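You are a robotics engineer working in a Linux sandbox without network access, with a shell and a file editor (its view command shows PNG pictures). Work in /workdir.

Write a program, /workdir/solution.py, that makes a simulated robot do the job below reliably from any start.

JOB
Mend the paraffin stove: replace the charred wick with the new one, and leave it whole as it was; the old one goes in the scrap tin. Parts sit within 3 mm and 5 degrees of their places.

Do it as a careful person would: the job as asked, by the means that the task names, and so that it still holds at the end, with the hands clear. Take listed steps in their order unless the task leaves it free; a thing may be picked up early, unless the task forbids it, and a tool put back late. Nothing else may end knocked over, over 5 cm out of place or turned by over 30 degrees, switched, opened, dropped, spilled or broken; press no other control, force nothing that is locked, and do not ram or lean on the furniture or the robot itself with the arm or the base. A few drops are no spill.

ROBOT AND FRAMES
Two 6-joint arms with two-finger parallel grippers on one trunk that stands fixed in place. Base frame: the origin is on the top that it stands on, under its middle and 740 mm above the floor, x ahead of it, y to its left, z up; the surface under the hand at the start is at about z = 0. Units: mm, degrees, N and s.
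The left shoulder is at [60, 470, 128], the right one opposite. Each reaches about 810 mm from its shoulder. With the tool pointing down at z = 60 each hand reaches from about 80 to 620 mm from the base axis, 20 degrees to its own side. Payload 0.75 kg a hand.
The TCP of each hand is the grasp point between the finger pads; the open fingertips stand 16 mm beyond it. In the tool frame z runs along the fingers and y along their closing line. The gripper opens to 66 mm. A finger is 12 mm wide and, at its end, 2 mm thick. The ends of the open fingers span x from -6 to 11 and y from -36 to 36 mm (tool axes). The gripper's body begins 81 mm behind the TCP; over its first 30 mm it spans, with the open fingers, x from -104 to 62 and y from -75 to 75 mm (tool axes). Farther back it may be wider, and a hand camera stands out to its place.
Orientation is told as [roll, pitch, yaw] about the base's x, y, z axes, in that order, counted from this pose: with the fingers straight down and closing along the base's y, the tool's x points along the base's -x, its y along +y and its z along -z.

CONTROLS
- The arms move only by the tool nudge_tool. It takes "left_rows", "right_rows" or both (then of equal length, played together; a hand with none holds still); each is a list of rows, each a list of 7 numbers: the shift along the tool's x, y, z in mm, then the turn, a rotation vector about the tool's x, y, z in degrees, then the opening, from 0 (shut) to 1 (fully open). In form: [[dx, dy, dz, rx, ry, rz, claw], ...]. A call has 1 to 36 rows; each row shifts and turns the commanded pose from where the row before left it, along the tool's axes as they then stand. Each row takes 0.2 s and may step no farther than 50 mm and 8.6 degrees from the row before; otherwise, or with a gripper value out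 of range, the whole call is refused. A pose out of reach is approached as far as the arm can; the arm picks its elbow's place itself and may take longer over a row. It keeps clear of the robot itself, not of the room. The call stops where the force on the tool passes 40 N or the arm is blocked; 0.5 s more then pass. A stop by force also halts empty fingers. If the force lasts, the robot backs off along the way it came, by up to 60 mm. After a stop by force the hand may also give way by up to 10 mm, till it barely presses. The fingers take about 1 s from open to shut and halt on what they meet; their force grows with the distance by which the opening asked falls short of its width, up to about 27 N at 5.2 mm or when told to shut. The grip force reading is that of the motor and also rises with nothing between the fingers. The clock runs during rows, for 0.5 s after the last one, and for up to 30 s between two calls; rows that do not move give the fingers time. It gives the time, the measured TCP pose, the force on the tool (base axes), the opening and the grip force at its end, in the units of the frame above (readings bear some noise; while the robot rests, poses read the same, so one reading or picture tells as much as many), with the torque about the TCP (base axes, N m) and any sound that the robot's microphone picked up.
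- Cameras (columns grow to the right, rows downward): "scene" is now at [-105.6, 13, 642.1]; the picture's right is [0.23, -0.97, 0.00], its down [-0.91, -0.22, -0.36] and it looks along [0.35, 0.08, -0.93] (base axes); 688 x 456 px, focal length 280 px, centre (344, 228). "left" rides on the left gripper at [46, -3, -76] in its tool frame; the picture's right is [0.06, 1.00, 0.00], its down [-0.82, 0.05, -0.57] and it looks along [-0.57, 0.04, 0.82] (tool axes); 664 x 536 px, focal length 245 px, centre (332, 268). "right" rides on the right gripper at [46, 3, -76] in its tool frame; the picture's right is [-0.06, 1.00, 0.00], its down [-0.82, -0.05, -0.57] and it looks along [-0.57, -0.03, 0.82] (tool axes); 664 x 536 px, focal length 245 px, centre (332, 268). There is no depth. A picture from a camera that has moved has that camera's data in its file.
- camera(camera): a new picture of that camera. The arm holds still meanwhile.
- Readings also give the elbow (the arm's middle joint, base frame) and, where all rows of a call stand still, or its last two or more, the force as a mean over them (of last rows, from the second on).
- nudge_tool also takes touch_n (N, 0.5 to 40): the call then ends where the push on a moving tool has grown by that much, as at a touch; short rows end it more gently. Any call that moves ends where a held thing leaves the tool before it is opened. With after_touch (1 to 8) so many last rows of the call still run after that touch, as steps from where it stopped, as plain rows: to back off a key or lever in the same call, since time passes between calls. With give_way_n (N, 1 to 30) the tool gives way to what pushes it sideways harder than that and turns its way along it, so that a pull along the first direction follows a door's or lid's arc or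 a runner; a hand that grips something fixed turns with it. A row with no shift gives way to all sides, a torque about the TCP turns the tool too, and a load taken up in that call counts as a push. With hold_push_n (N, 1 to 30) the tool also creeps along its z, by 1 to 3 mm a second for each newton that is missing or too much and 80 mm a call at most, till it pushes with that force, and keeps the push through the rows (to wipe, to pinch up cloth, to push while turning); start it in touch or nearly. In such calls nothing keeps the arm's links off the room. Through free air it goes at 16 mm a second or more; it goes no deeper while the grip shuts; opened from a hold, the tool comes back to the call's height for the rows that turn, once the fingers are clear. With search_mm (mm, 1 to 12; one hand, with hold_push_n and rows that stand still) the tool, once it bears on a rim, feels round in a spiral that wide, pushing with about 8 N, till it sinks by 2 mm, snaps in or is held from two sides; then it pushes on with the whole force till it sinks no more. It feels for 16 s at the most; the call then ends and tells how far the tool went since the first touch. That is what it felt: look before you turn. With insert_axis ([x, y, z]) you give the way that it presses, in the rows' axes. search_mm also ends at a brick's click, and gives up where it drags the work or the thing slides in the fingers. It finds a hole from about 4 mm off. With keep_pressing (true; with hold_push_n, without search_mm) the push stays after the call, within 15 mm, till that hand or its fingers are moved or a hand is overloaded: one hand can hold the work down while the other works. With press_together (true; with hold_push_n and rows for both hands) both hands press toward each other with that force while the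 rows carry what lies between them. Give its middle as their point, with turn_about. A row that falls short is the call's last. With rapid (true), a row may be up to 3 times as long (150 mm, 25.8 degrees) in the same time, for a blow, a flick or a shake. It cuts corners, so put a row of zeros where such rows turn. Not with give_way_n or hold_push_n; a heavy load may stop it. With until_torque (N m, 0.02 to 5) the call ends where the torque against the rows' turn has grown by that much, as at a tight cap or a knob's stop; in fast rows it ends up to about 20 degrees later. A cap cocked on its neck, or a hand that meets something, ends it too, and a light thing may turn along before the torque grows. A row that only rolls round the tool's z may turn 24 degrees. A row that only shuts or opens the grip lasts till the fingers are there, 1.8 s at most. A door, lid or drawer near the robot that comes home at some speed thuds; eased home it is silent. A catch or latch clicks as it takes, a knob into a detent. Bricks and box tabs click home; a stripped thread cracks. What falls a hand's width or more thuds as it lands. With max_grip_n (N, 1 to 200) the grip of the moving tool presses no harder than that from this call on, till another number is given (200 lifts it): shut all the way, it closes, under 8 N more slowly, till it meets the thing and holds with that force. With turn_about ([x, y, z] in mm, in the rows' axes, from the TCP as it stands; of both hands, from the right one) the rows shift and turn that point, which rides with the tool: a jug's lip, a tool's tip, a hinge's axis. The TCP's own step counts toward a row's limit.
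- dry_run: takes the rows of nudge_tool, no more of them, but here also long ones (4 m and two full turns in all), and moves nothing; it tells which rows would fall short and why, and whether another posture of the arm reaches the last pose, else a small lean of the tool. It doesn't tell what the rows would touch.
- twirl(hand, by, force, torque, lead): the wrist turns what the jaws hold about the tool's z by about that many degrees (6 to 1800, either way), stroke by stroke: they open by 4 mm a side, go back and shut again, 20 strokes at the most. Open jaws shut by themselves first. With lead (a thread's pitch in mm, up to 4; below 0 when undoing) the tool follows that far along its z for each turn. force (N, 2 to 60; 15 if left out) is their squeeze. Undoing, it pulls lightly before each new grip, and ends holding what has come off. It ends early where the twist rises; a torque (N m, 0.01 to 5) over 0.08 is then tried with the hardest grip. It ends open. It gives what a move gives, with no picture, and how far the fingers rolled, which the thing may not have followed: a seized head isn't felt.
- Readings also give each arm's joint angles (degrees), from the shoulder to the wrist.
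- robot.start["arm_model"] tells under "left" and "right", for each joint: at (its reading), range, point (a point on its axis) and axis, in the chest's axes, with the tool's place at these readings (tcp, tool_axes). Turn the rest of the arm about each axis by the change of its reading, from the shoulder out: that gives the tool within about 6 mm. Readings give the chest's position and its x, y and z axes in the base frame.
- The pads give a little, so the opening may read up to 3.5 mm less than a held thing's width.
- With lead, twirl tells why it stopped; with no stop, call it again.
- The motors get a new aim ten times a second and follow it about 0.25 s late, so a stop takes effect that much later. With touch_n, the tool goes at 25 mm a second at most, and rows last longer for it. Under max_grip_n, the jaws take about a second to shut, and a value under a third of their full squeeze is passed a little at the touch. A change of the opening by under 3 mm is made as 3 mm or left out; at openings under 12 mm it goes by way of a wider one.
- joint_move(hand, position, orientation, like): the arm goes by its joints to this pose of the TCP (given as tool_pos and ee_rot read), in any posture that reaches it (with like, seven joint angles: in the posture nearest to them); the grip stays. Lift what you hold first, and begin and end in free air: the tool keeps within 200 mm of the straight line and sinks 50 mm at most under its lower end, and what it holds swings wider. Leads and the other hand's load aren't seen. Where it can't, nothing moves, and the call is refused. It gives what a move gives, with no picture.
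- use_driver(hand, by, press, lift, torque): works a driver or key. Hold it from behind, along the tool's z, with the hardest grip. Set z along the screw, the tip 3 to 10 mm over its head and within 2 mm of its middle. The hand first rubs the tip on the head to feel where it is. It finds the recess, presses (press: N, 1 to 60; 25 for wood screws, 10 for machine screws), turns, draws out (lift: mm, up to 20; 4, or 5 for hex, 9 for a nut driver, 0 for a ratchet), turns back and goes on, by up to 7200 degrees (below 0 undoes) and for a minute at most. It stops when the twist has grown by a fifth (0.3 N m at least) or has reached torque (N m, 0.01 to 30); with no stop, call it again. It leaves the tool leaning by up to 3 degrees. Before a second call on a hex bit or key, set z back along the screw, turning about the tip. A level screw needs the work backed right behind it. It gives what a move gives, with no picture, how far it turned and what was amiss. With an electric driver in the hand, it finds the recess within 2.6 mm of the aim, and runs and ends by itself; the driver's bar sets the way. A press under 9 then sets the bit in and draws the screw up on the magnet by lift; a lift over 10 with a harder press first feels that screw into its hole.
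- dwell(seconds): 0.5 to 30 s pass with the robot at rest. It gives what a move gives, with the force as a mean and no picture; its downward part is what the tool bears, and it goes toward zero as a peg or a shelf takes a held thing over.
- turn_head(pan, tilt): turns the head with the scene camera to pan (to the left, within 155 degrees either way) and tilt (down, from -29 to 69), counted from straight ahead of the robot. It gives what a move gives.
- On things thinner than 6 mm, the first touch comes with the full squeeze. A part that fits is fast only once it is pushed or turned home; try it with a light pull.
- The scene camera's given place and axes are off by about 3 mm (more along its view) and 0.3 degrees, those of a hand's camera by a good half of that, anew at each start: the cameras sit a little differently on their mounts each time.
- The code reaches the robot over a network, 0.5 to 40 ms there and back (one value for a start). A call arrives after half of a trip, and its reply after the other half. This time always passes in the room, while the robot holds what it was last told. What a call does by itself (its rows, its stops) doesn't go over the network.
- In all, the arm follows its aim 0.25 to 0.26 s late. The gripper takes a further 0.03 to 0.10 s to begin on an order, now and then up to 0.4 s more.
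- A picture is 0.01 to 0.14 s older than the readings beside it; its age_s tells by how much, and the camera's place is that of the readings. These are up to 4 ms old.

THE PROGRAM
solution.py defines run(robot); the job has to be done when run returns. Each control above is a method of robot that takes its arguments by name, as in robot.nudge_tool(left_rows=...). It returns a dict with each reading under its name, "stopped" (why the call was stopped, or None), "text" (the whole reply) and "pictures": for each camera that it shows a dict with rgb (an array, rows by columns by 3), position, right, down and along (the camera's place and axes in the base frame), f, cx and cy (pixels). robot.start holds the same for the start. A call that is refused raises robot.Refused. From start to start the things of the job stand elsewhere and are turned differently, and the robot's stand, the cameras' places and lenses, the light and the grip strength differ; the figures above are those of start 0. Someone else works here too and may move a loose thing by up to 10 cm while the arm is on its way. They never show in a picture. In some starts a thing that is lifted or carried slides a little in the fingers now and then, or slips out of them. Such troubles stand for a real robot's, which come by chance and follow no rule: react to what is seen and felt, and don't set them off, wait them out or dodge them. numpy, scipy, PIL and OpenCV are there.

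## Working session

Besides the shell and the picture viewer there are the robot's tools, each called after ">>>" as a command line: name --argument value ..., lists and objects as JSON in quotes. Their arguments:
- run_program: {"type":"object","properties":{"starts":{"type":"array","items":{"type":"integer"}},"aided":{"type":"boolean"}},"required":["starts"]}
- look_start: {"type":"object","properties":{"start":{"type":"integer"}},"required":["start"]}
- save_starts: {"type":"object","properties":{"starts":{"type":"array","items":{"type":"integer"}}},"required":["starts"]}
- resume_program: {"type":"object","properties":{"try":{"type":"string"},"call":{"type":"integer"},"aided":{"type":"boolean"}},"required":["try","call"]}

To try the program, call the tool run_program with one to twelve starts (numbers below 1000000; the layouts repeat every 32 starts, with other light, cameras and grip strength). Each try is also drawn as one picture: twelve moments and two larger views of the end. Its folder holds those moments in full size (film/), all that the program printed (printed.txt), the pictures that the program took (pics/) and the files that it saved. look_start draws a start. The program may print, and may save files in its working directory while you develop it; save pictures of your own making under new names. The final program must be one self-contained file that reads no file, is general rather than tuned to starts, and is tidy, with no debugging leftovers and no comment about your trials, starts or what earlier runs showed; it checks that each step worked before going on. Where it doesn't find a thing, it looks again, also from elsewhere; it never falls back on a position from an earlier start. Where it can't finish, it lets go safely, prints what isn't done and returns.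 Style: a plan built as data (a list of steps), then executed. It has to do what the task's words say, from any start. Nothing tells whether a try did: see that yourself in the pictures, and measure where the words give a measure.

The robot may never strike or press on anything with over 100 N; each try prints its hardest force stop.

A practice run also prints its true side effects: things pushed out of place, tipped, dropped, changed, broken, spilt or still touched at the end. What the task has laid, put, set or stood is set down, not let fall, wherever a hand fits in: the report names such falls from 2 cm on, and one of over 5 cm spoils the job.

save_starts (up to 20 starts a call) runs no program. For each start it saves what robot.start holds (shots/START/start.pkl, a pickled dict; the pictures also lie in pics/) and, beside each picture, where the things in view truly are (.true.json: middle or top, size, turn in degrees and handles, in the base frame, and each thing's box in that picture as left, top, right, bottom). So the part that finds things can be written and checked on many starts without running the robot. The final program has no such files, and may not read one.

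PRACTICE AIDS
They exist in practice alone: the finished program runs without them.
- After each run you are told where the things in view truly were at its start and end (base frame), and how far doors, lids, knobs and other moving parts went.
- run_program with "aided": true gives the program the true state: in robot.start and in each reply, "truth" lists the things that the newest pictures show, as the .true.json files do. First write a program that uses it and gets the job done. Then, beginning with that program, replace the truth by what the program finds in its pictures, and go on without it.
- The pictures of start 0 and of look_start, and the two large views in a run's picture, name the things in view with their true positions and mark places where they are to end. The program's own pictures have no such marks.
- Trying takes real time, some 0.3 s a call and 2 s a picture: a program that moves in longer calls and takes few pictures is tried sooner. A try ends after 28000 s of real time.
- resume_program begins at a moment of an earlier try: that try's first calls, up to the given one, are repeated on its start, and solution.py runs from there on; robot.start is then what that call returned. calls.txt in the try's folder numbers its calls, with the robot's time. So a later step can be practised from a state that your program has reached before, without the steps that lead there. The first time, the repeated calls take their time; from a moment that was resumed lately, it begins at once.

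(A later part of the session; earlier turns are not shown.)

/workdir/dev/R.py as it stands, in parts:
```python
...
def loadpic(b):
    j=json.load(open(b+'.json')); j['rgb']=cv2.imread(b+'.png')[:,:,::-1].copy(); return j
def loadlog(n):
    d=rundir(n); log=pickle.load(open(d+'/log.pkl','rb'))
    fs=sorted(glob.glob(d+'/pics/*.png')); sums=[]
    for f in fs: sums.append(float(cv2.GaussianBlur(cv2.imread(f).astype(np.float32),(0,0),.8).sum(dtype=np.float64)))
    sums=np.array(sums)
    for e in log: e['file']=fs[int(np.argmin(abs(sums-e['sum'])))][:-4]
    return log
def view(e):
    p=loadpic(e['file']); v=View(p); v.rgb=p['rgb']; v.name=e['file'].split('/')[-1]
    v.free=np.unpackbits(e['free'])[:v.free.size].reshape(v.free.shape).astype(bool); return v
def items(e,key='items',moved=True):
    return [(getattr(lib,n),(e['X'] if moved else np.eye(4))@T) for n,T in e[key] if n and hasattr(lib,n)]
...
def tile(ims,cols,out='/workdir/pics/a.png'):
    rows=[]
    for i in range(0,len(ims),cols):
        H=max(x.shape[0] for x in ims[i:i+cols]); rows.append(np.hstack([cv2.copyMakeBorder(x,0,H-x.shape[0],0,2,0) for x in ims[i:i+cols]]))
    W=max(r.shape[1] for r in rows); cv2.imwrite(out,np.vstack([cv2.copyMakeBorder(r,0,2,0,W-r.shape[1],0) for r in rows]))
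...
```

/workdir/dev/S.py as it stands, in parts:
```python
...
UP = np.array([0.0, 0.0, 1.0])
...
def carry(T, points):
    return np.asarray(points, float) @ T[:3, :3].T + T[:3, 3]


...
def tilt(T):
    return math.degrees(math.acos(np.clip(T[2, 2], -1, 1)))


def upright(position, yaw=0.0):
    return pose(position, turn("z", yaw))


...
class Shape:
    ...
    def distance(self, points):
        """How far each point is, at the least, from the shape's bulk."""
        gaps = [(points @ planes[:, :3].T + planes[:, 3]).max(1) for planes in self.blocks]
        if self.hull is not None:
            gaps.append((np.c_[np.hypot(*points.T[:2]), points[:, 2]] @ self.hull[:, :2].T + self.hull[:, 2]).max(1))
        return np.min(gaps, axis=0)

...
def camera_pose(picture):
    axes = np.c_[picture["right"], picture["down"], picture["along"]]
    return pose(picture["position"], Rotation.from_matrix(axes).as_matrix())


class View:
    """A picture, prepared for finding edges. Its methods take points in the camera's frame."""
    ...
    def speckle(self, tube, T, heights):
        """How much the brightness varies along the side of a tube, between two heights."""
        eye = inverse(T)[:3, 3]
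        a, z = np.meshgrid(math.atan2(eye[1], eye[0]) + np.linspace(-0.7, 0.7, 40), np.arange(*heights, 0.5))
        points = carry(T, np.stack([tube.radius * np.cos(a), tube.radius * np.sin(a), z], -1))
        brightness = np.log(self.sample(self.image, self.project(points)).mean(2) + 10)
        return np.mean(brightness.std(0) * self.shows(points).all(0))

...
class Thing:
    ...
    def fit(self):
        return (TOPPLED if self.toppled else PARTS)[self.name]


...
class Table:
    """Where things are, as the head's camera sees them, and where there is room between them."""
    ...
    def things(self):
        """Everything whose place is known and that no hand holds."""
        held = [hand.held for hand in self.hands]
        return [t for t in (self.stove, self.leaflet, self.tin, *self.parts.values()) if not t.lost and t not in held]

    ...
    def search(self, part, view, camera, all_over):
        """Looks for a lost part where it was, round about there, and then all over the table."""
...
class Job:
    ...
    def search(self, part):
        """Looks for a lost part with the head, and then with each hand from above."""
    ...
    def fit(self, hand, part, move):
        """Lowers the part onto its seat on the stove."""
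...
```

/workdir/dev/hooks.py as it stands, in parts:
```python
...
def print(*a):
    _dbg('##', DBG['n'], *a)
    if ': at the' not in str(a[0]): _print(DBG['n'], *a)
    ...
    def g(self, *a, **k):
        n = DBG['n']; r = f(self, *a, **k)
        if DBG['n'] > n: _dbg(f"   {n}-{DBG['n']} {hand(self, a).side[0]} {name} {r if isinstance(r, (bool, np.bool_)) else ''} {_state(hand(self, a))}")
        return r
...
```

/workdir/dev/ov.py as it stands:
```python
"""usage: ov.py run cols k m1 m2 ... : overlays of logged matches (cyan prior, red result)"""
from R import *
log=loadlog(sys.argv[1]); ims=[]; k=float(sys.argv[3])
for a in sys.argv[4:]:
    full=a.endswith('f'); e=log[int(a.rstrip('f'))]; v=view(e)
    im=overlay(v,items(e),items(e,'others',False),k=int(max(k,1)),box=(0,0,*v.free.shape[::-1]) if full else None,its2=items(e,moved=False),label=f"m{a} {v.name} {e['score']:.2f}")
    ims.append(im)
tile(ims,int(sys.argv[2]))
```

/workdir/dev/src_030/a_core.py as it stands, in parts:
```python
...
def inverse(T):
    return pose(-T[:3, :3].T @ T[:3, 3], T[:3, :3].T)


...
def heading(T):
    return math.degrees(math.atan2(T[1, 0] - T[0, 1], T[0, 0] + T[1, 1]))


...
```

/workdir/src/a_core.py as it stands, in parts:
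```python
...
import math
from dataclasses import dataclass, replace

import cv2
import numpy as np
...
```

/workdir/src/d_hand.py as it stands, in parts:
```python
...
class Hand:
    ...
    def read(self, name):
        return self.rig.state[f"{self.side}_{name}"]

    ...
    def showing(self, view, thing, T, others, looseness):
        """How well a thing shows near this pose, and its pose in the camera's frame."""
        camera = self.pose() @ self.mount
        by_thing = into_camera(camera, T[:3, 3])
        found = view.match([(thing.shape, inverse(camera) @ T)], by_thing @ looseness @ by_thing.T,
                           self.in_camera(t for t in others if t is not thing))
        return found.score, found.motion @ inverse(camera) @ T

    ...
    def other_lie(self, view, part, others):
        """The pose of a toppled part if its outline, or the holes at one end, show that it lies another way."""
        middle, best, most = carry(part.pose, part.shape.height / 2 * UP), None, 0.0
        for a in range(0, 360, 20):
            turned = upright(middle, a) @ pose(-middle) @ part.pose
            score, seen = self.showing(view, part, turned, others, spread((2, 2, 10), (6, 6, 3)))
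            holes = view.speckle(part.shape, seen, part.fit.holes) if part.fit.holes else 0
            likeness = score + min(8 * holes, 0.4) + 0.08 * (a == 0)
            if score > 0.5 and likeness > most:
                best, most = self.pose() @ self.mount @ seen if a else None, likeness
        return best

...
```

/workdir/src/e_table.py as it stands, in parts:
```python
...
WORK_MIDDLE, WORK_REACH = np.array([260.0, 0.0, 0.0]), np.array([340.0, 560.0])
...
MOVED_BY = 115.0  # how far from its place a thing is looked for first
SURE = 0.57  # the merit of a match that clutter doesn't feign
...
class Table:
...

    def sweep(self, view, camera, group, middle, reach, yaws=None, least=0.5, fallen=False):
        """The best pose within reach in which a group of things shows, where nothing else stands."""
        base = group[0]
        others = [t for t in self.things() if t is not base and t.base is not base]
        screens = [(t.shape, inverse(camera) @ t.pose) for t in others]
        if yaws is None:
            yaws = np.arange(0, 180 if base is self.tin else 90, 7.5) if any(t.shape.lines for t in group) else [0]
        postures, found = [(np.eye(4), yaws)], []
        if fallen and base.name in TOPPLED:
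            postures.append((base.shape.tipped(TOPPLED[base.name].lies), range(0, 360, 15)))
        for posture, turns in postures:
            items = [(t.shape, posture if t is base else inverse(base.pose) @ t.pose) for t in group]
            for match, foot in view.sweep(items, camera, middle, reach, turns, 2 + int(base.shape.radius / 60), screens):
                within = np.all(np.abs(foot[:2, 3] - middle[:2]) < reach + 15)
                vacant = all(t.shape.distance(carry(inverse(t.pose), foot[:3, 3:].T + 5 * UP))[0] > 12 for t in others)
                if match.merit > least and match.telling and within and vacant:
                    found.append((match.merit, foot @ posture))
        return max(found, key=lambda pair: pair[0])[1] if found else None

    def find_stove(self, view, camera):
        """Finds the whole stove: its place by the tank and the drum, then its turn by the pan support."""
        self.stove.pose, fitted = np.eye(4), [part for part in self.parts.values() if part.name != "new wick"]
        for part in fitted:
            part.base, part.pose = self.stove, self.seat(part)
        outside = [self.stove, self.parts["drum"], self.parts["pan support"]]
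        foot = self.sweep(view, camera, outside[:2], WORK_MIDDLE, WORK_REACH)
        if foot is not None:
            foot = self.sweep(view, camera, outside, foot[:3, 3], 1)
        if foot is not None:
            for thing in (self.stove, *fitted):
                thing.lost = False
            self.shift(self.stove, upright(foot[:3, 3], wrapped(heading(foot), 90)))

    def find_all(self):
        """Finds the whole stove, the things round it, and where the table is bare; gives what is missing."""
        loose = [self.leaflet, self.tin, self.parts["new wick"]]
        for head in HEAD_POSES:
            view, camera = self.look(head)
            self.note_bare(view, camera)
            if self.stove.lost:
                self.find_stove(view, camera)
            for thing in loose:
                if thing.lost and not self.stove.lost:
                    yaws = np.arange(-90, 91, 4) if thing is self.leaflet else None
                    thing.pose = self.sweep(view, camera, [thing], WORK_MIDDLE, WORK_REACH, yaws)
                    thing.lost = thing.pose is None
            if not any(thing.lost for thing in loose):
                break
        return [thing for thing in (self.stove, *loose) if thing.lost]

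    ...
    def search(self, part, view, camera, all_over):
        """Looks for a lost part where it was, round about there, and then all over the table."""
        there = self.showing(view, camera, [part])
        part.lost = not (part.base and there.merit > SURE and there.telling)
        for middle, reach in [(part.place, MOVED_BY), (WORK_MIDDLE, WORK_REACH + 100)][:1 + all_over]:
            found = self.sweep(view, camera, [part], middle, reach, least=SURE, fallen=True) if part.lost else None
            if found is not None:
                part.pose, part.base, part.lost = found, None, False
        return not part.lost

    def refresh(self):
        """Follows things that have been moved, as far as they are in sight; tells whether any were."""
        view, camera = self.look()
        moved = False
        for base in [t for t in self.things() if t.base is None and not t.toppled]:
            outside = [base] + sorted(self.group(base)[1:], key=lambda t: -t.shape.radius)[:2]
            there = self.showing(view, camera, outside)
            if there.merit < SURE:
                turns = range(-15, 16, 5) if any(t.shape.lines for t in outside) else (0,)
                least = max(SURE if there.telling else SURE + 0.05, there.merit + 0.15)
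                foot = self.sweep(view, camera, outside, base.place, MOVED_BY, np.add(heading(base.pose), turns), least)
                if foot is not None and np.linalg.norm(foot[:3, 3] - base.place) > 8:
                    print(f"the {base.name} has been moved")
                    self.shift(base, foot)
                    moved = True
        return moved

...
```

```bash
cd /workdir && awk '/123 the drum has slipped/{f=1} f{print; n++} n>125{exit}' runs/039_start28/debug.txt | grep -v "'scene') [^D]" | grep -v "DRU sc 0.[0-4]\|relax\|set_gap" | cut -c1-170; awk '/413 the drum has slipped/{f=1} f{print; n++} n>45{exit}' runs/039_start6/debug.txt | grep -v "'scene') [^D]" | grep -v "right') DRU sc 0.[0-4]\|relax\|set_gap" | cut -c1-170
```

```text
## 123 the drum has slipped out
        T stove drum (296, -291, 49, -105, 90)
   126-127 r travel  pad [ 250.2 -420.9  339.8] lag [-0.8 -1.2  0.4] F [2. 2. 6.] gap 42.8
== 129 drum->table right cost 6.4 lean 45 az -36 11 from [ 216. -272.   49.] goal [ 190. -130.    0.] yaw 75
   129-130 r travel  pad [ 390.1 -355.9  131.4] lag [-0.1  0.4 -2. ] F [-12.  -2.  -1.] gap 42.8
        m59 (131, 'right') DRU sc 0.77 seen 0.61 sur 1.0 rot 0.6 d [ 0.86 -5.78  1.2 ]
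        m60 (131, 'right') DRU sc 0.76 seen 0.61 sur 49.2 rot 20.4 d [ 29.78 -12.19   0.62]
        m67 (131, 'right') DRU sc 0.94 seen 0.68 sur 26.6 rot 19.3 d [28.79 -0.89 -0.7 ]
        m68 (131, 'right') DRU sc 0.94 seen 0.68 sur 0.7 rot 0.7 d [-0.72 -4.78  1.33]
        m73 (131, 'right') DRU sc 0.64 seen 0.86 sur 61.7 rot 12.3 d [39.26 -7.37 -2.76]
        m76 (131, 'right') DRU sc 0.78 seen 0.61 sur 38.0 rot 19.4 d [-28.5   -9.53   3.49]
## 131 drum: it lies another way than it seemed to
   134-135 r travel  pad [ 251.  -419.8  338.9] lag [-0.1 -0.1 -0.5] F [1. 1. 5.] gap 42.8
== 136 drum->table right cost 6.9 lean 40 az -70 69 from [ 377. -316.   49.] goal [ 210. -160.    0.] yaw -45
   136-137 r travel  pad [ 206.2 -234.1  130.5] lag [ 2.1 -3.9 -2.4] F [ 1. -7.  0.] gap 42.8
        m90 (138, 'right') DRU sc 0.73 seen 0.78 sur 31.2 rot 20.3 d [-30.79  -2.16  -2.84]
        m91 (138, 'right') DRU sc 0.70 seen 0.79 sur 0.1 rot 0.3 d [-0.85 -0.77  0.87]
        m92 (138, 'right') DRU sc 0.74 seen 0.78 sur 20.8 rot 19.6 d [27.7  -4.41 -4.7 ]
        m97 (138, 'right') DRU sc 0.50 seen 0.69 sur 52.6 rot 47.9 d [ -2.23   2.38 -85.19]
## 138 drum: it lies another way than it seemed to
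   141-142 r travel  pad [ 251.2 -421.   336.9] lag [ 0.2 -1.3 -2.6] F [-2. -1. -7.] gap 42.8
== 143 drum->table right cost 6.6 lean 35 az 143 63 from [ 212. -271.   48.] goal [ 190. -130.    0.] yaw -45
## 143 drum: the right hand has no free way
== 144 drum->table right cost 6.8 lean 50 az -37 16 from [ 212. -271.   48.] goal [ 210. -160.    0.] yaw 75
   144-145 r travel  pad [ 385.3 -355.7  133.4] lag [-0.1  0.5  1.5] F [-11.  -2.  -3.] gap 42.8
        m110 (146, 'right') DRU sc 0.73 seen 0.57 sur 0.5 rot 0.3 d [-0.34 -2.14 -1.74]
        m111 (146, 'right') DRU sc 0.72 seen 0.58 sur 40.6 rot 19.7 d [28.51 -8.56 -2.75]
        m116 (146, 'right') DRU sc 0.55 seen 0.84 sur 31.5 rot 30.4 d [24.84 -3.07  4.25]
        m118 (146, 'right') DRU sc 0.92 seen 0.63 sur 28.7 rot 20.0 d [29.75  3.01 -2.45]
        m119 (146, 'right') DRU sc 0.92 seen 0.63 sur 0.1 rot 0.4 d [ 0.22 -0.92 -0.77]
        m120 (146, 'right') DRU sc 0.92 seen 0.63 sur 21.9 rot 20.0 d [-28.92   5.47  -0.13]
        m124 (146, 'right') DRU sc 0.66 seen 0.81 sur 57.4 rot 11.7 d [38.66 -2.19  1.06]
        m127 (146, 'right') DRU sc 0.73 seen 0.57 sur 35.7 rot 20.1 d [-29.47  -5.81   0.6 ]
## 146 drum: it lies another way than it seemed to
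   149-150 r travel  pad [ 250.2 -420.   341.2] lag [-0.9 -0.3  1.7] F [ 1. -1. -0.] gap 42.8
== 151 drum->table right cost 6.8 lean 40 az -70 69 from [ 377. -316.   49.] goal [ 210. -160.    0.] yaw -45
   151-152 r travel  pad [ 206.8 -232.3  134.5] lag [ 3.  -1.7  1.6] F [ 1. -7. -1.] gap 42.8
        m142 (153, 'right') DRU sc 0.70 seen 0.77 sur 0.2 rot 0.4 d [ 0.04 -1.01  0.83]
        m143 (153, 'right') DRU sc 0.73 seen 0.76 sur 22.2 rot 19.8 d [28.76 -4.81 -4.88]
## 413 the drum has slipped out
        T stove drum (398, -291, 83, -127, 61)
   416-417 r travel  pad [ 249.7 -418.7  334.3] lag [-1.3  1.  -5.2] F [ 2.  0. -5.] gap 42.8
        T stove drum (342, -354, 86, -133, 0)
        m484 (419, 'scene') DRU sc 0.20 seen 1.00 sur 0.9 rot 0.1 d [-1.53 -2.9   0.23]
== 419 drum->table right cost 5.7 lean 35 az 36 -65 from [ 440. -269.   49.] goal [ 200. -130.    0.] yaw 180
   419-420 r travel  pad [ 336.7 -431.   140.5] lag [1.1 0.3 7.1] F [ 1. -1.  4.] gap 42.8
        m500 (421, 'right') DRU sc 0.66 seen 0.94 sur 8.0 rot 3.6 d [ 2.66  5.13 12.4 ]
        m501 (421, 'right') DRU sc 0.63 seen 0.97 sur 9.9 rot 16.4 d [-12.08   1.19  -2.2 ]
## 421 drum: it lies another way than it seemed to
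   424-425 r travel  pad [ 249.7 -419.8  339.7] lag [-1.4  0.1  0.2] F [-3. -3. -7.] gap 42.8
== 426 drum->table right cost 5.7 lean 35 az -48 -69 from [ 472. -341.   54.] goal [ 200. -130.    0.] yaw 180
   426-427 r travel  pad [ 291.3 -274.4  140.9] lag [ 0.6 -1.9  2.3] F [ 0. -5.  0.] gap 42.8
        m509 (428, 'right') DRU sc 0.67 seen 0.99 sur 26.1 rot 29.6 d [ 11.01   0.46 -18.62]
```

```bash
cd /workdir/dev && python3 ov.py 039_start28 2 1 59f 91f; cp ../pics/a.png ../pics/b.png; python3 ov.py 039_start6 2 1 500f 484f; python3 -c "
import cv2,numpy as np
from R import *
tile([cv2.imread('../pics/b.png'),cv2.imread('../pics/a.png')],1)
log=loadlog('039_start28')
for i in (59,68,91):
    e=log[i]; v=view(e); (s,T),=items(e); print(i,v.speckle(s,T,(16,32)))
"
```

```text
59 0.0059449645
68 0.002140301
91 0.05676782
```

View /workdir/pics/a.png

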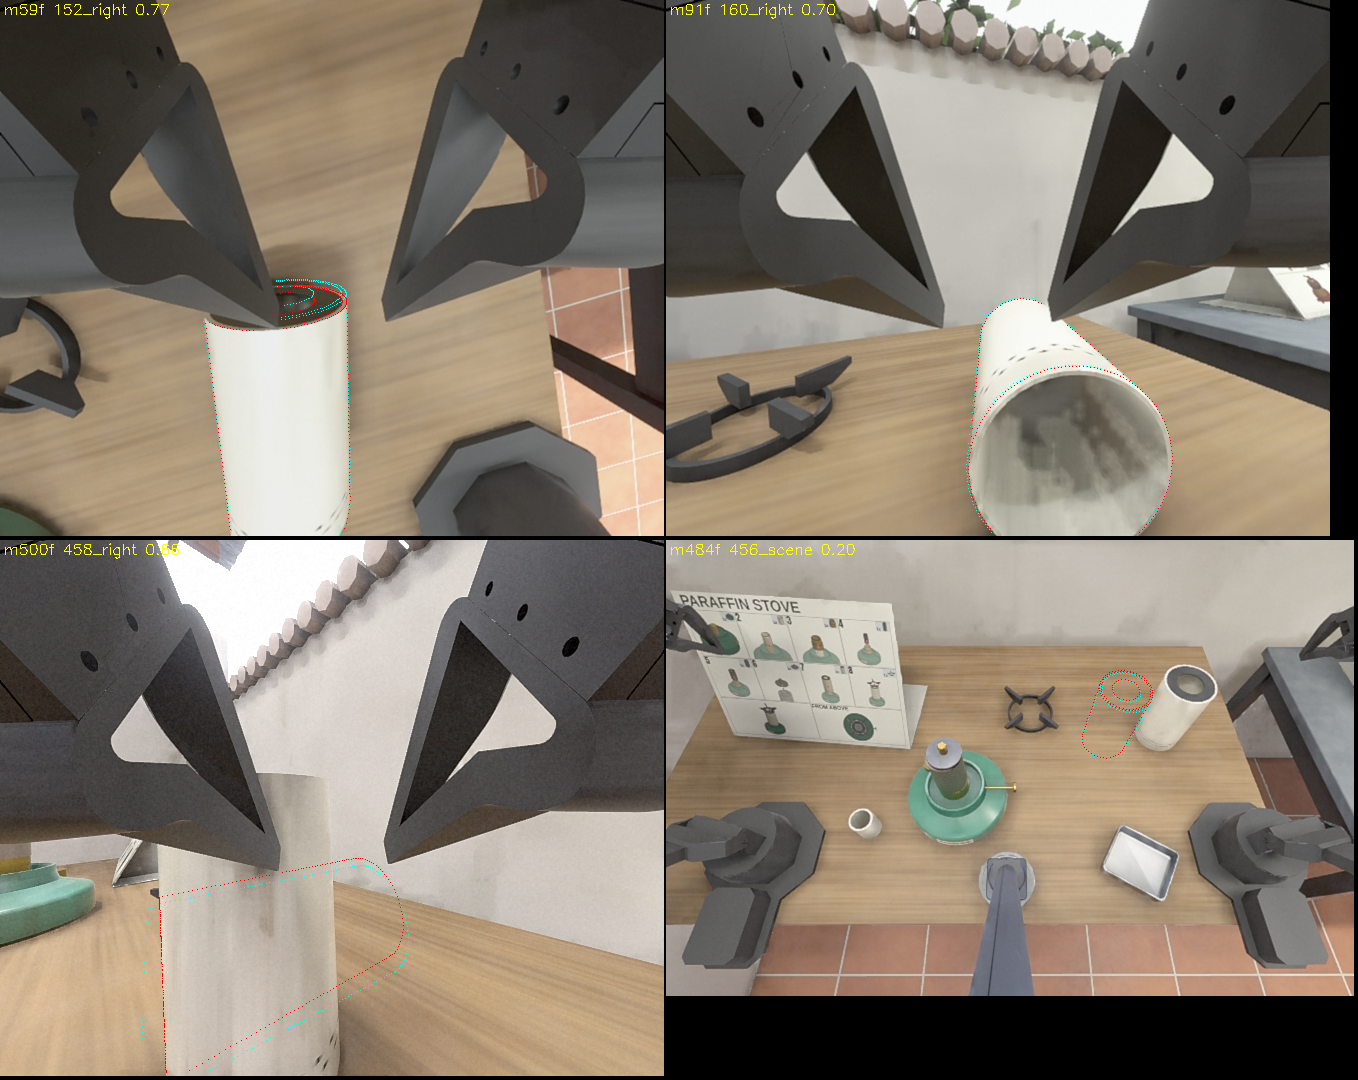

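```bash
cd /workdir && python3 - <<'EOF'
def sub(path, old, new):
    s = open(path).read()
    assert s.count(old) == 1, (path, old, s.count(old))
    open(path, 'w').write(s.replace(old, new))
sub('src/d_hand.py', '''            holes = view.speckle(part.shape, seen, part.fit.holes) if part.fit.holes else 0
            likeness = score + min(8 * holes, 0.4) + 0.08 * (a == 0)
            if score > 0.5 and likeness > most:
''', '''            likeness = score + 0.08 * (a == 0)
            if part.fit.holes:
                likeness += min(8 * view.speckle(part.shape, seen, part.fit.holes), 0.4) - max(score - 0.7, 0)
            if score > 0.6 and likeness > most:
''')
sub('src/d_hand.py', "        return found.score, found.motion @ inverse(camera) @ T", "        return found.score - 0.003 * found.surprise, found.motion @ inverse(camera) @ T")
sub('src/e_table.py', '''    def sweep(self, view, camera, group, middle, reach, yaws=None, least=0.5, fallen=False):
        """The best pose within reach in which a group of things shows, where nothing else stands."""
''', '''    def sweep(self, view, camera, group, areas, yaws=None, least=0.5, fallen=False):
        """The best pose in any (middle, reach) area in which a group of things shows, where nothing else stands."""
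''')
sub('src/e_table.py', '''        for posture, turns in postures:
''', '''        for (posture, turns), (middle, reach) in product(postures, areas):
''')
sub('src/e_table.py', "outside[:2], WORK_MIDDLE, WORK_REACH)", "outside[:2], [(WORK_MIDDLE, WORK_REACH)])")
sub('src/e_table.py', "outside, foot[:3, 3], 1)", "outside, [(foot[:3, 3], 1)])")
sub('src/e_table.py', "[thing], WORK_MIDDLE, WORK_REACH, yaws)", "[thing], [(WORK_MIDDLE, WORK_REACH)], yaws)")
sub('src/e_table.py', '''        for middle, reach in [(part.place, MOVED_BY), (WORK_MIDDLE, WORK_REACH + 100)][:1 + all_over]:
            found = self.sweep(view, camera, [part], middle, reach, least=SURE, fallen=True) if part.lost else None
            if found is not None:
                part.pose, part.base, part.lost = found, None, False
''', '''        areas = [(part.place, MOVED_BY), (WORK_MIDDLE, WORK_REACH + 100)][:1 + all_over]
        found = self.sweep(view, camera, [part], areas, least=SURE, fallen=True) if part.lost else None
        if found is not None:
            part.pose, part.base, part.lost = found, None, False
''')
sub('src/e_table.py', '''                foot = self.sweep(view, camera, outside, base.place, MOVED_BY, np.add(heading(base.pose), turns), least)
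''', '''                foot = self.sweep(view, camera, outside, [(base.place, MOVED_BY)], heading(base.pose) + turns, least)
''')
sub('src/e_table.py', "turns = range(-15, 16, 5) if any(t.shape.lines for t in outside) else (0,)", "turns = np.arange(-15, 16, 5) if any(t.shape.lines for t in outside) else np.zeros(1)")
sub('src/e_table.py', '"""Looks for a lost part where it was, round about there, and then all over the table."""', '"""Looks for a lost part where it was, and else round about there or all over the table."""')
sub('src/a_core.py', "from dataclasses import dataclass, replace\n", "from dataclasses import dataclass, replace\nfrom itertools import product\n")
EOF
bash dev/mk.sh dev/x0.py; grep -n "sweep(" src/*.py | cut -c1-150
```

```text
src/b_vision.py:298:    def sweep(self, items, camera, middle, reach, yaws, grain, others, count=10):
src/e_table.py:65:    def sweep(self, view, camera, group, areas, yaws=None, least=0.5, fallen=False):
src/e_table.py:77:            for match, foot in view.sweep(items, camera, middle, reach, turns, 2 + int(base.shape.radius / 60), screens):
src/e_table.py:90:        foot = self.sweep(view, camera, outside[:2], [(WORK_MIDDLE, WORK_REACH)])
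src/e_table.py:92:            foot = self.sweep(view, camera, outside, [(foot[:3, 3], 1)])
src/e_table.py:109:                    thing.pose = self.sweep(view, camera, [thing], [(WORK_MIDDLE, WORK_REACH)], yaws)
src/e_table.py:135:        found = self.sweep(view, camera, [part], areas, least=SURE, fallen=True) if part.lost else None
src/e_table.py:150:                foot = self.sweep(view, camera, outside, [(base.place, MOVED_BY)], heading(base.pose) + turns, least)
```

```bash
cd /workdir/dev && cat > t25.py <<'EOF'
"""merits of true and false matches in the head's search"""
from R import *
import time
NAME={'WICK':'new wick','CHARRED':'charred wick','COLLAR':'collar','INNER':'inner flame tube','OUTER':'outer flame tube','SPREADER':'flame spreader','DRUM':'drum','SUPPORT':'pan support'}
for run,which in [a.split(':') for a in sys.argv[1:]]:
    log=loadlog(run); groups={}
    for e in log:
        if e['pic'] and e['pic'][1]=='scene': groups.setdefault(e['pic'][0],[]).append(e)
    ks=[k for k,g in groups.items() if g[0]['items'][0][0]=='TANK']
    for w in which.split(','):
        k=ks[int(float(w)*(len(ks)-1))]; g=groups[k]; v=view(g[0]); cam=camera_pose(loadpic(g[0]['file'])); t=Table(None,[])
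        by={'TANK':t.stove,'TIN':t.tin,'LEAFLET':t.leaflet,**{a:t.parts[b] for a,b in NAME.items()}}
        for e in g:
            for i,(n,T) in enumerate(e['items']):
                by[n].pose=cam@T; by[n].lost=False; by[n].base=by[e['items'][0][0]] if i else None
        for name,p in t.parts.items():
            keep=p.pose,p.base,p.lost; on=not p.lost and p.base is None
            if not p.lost and not on: continue
            p.pose=upright(p.place+[40,30,0]) if on else upright((300,-100,0)); p.base=None; p.lost=True
            rec=[]; sw=View.sweep
            def spy(s,items,*a,**k):
                r=sw(s,items,*a,**k); rec.extend((m,f,tilt(items[0][1])>30) for m,f in r); return r
            View.sweep=spy; t0=time.time(); ok=t.search(p,v,cam,True); View.sweep=sw
            others=[o for o in t.things() if o is not p]
            rec=[(m,f,l) for m,f,l in rec if m.telling and all(o.shape.distance(carry(inverse(o.pose),f[:3,3:].T+5*UP))[0]>12 for o in others)]
            def best(c):
                r=[(round(m.merit,2),f[:2,3].round().tolist()) for m,f,l in rec if c(f,l)]; r=max(r) if r else (0,''); return f'{r[0]:.2f} {r[1]}'
            true=lambda f,l: on and not l and np.linalg.norm(f[:2,3]-keep[0][:2,3])<12
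            print(run[:3],k,f'{name:17}','ON ' if on else 'off','OK ' if (ok and on and np.linalg.norm(p.place-keep[0][:3,3])<12) or (not ok and not on) else 'BAD','true',best(true)[:4],'false standing',best(lambda f,l:not l and not true(f,l)),'lying',best(lambda f,l:l),f'{time.time()-t0:.0f}s',flush=True)
            p.pose,p.base,p.lost=keep
EOF
python3 t25.py 033_start33089:0.45 035_start14:0.95 039_start6:0.1
```

```text
033 176 new wick          ON  OK  true 0.67 false standing 0.29 [292.0, 365.0] lying 0.49 [153.0, 240.0] 7s
033 176 inner flame tube  off OK  true 0.00 false standing 0.41 [418.0, -92.0] lying 0.47 [414.0, -4.0] 8s
033 176 outer flame tube  ON  BAD true 0.00 false standing 0.43 [391.0, -124.0] lying 0.00  8s
033 176 flame spreader    ON  OK  true 0.85 false standing 0.36 [310.0, -114.0] lying 0.46 [330.0, -84.0] 11s
033 176 drum              ON  BAD true 0.66 false standing 0.34 [391.0, 584.0] lying 0.88 [393.0, -671.0] 9s
033 176 pan support       ON  OK  true 0.69 false standing 0.36 [459.0, -136.0] lying 0.00  5s
035 544 new wick          ON  OK  true 0.72 false standing 0.23 [128.0, 410.0] lying 0.54 [188.0, 285.0] 8s
035 544 collar            ON  OK  true 0.67 false standing 0.44 [482.0, -185.0] lying 0.48 [414.0, -330.0] 10s
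035 544 inner flame tube  ON  BAD true 0.63 false standing 0.38 [459.0, -187.0] lying 0.93 [552.0, -320.0] 7s
035 544 outer flame tube  ON  OK  true 0.66 false standing 0.46 [446.0, -173.0] lying 0.49 [475.0, -241.0] 7s
035 544 flame spreader    ON  OK  true 0.80 false standing 0.33 [597.0, -295.0] lying 0.48 [527.0, -201.0] 11s
035 544 drum              off BAD true 0.00 false standing 0.34 [76.0, -211.0] lying 0.82 [157.0, -102.0] 13s
035 544 pan support       ON  OK  true 0.79 false standing 0.36 [384.0, -50.0] lying 0.00  5s
039 80 new wick          ON  OK  true 0.76 false standing 0.00  lying 0.44 [113.0, 286.0] 10s
039 80 charred wick      off OK  true 0.00 false standing 0.31 [351.0, 18.0] lying 0.00  10s
039 80 inner flame tube  off OK  true 0.00 false standing 0.39 [335.0, -16.0] lying 0.00  8s
039 80 flame spreader    off OK  true 0.00 false standing 0.35 [333.0, -8.0] lying 0.00  11s
039 80 drum              off OK  true 0.00 false standing 0.31 [260.0, -37.0] lying 0.42 [-94.0, -451.0] 11s
039 80 pan support       ON  OK  true 0.72 false standing 0.39 [385.0, -47.0] lying 0.00  4s
```

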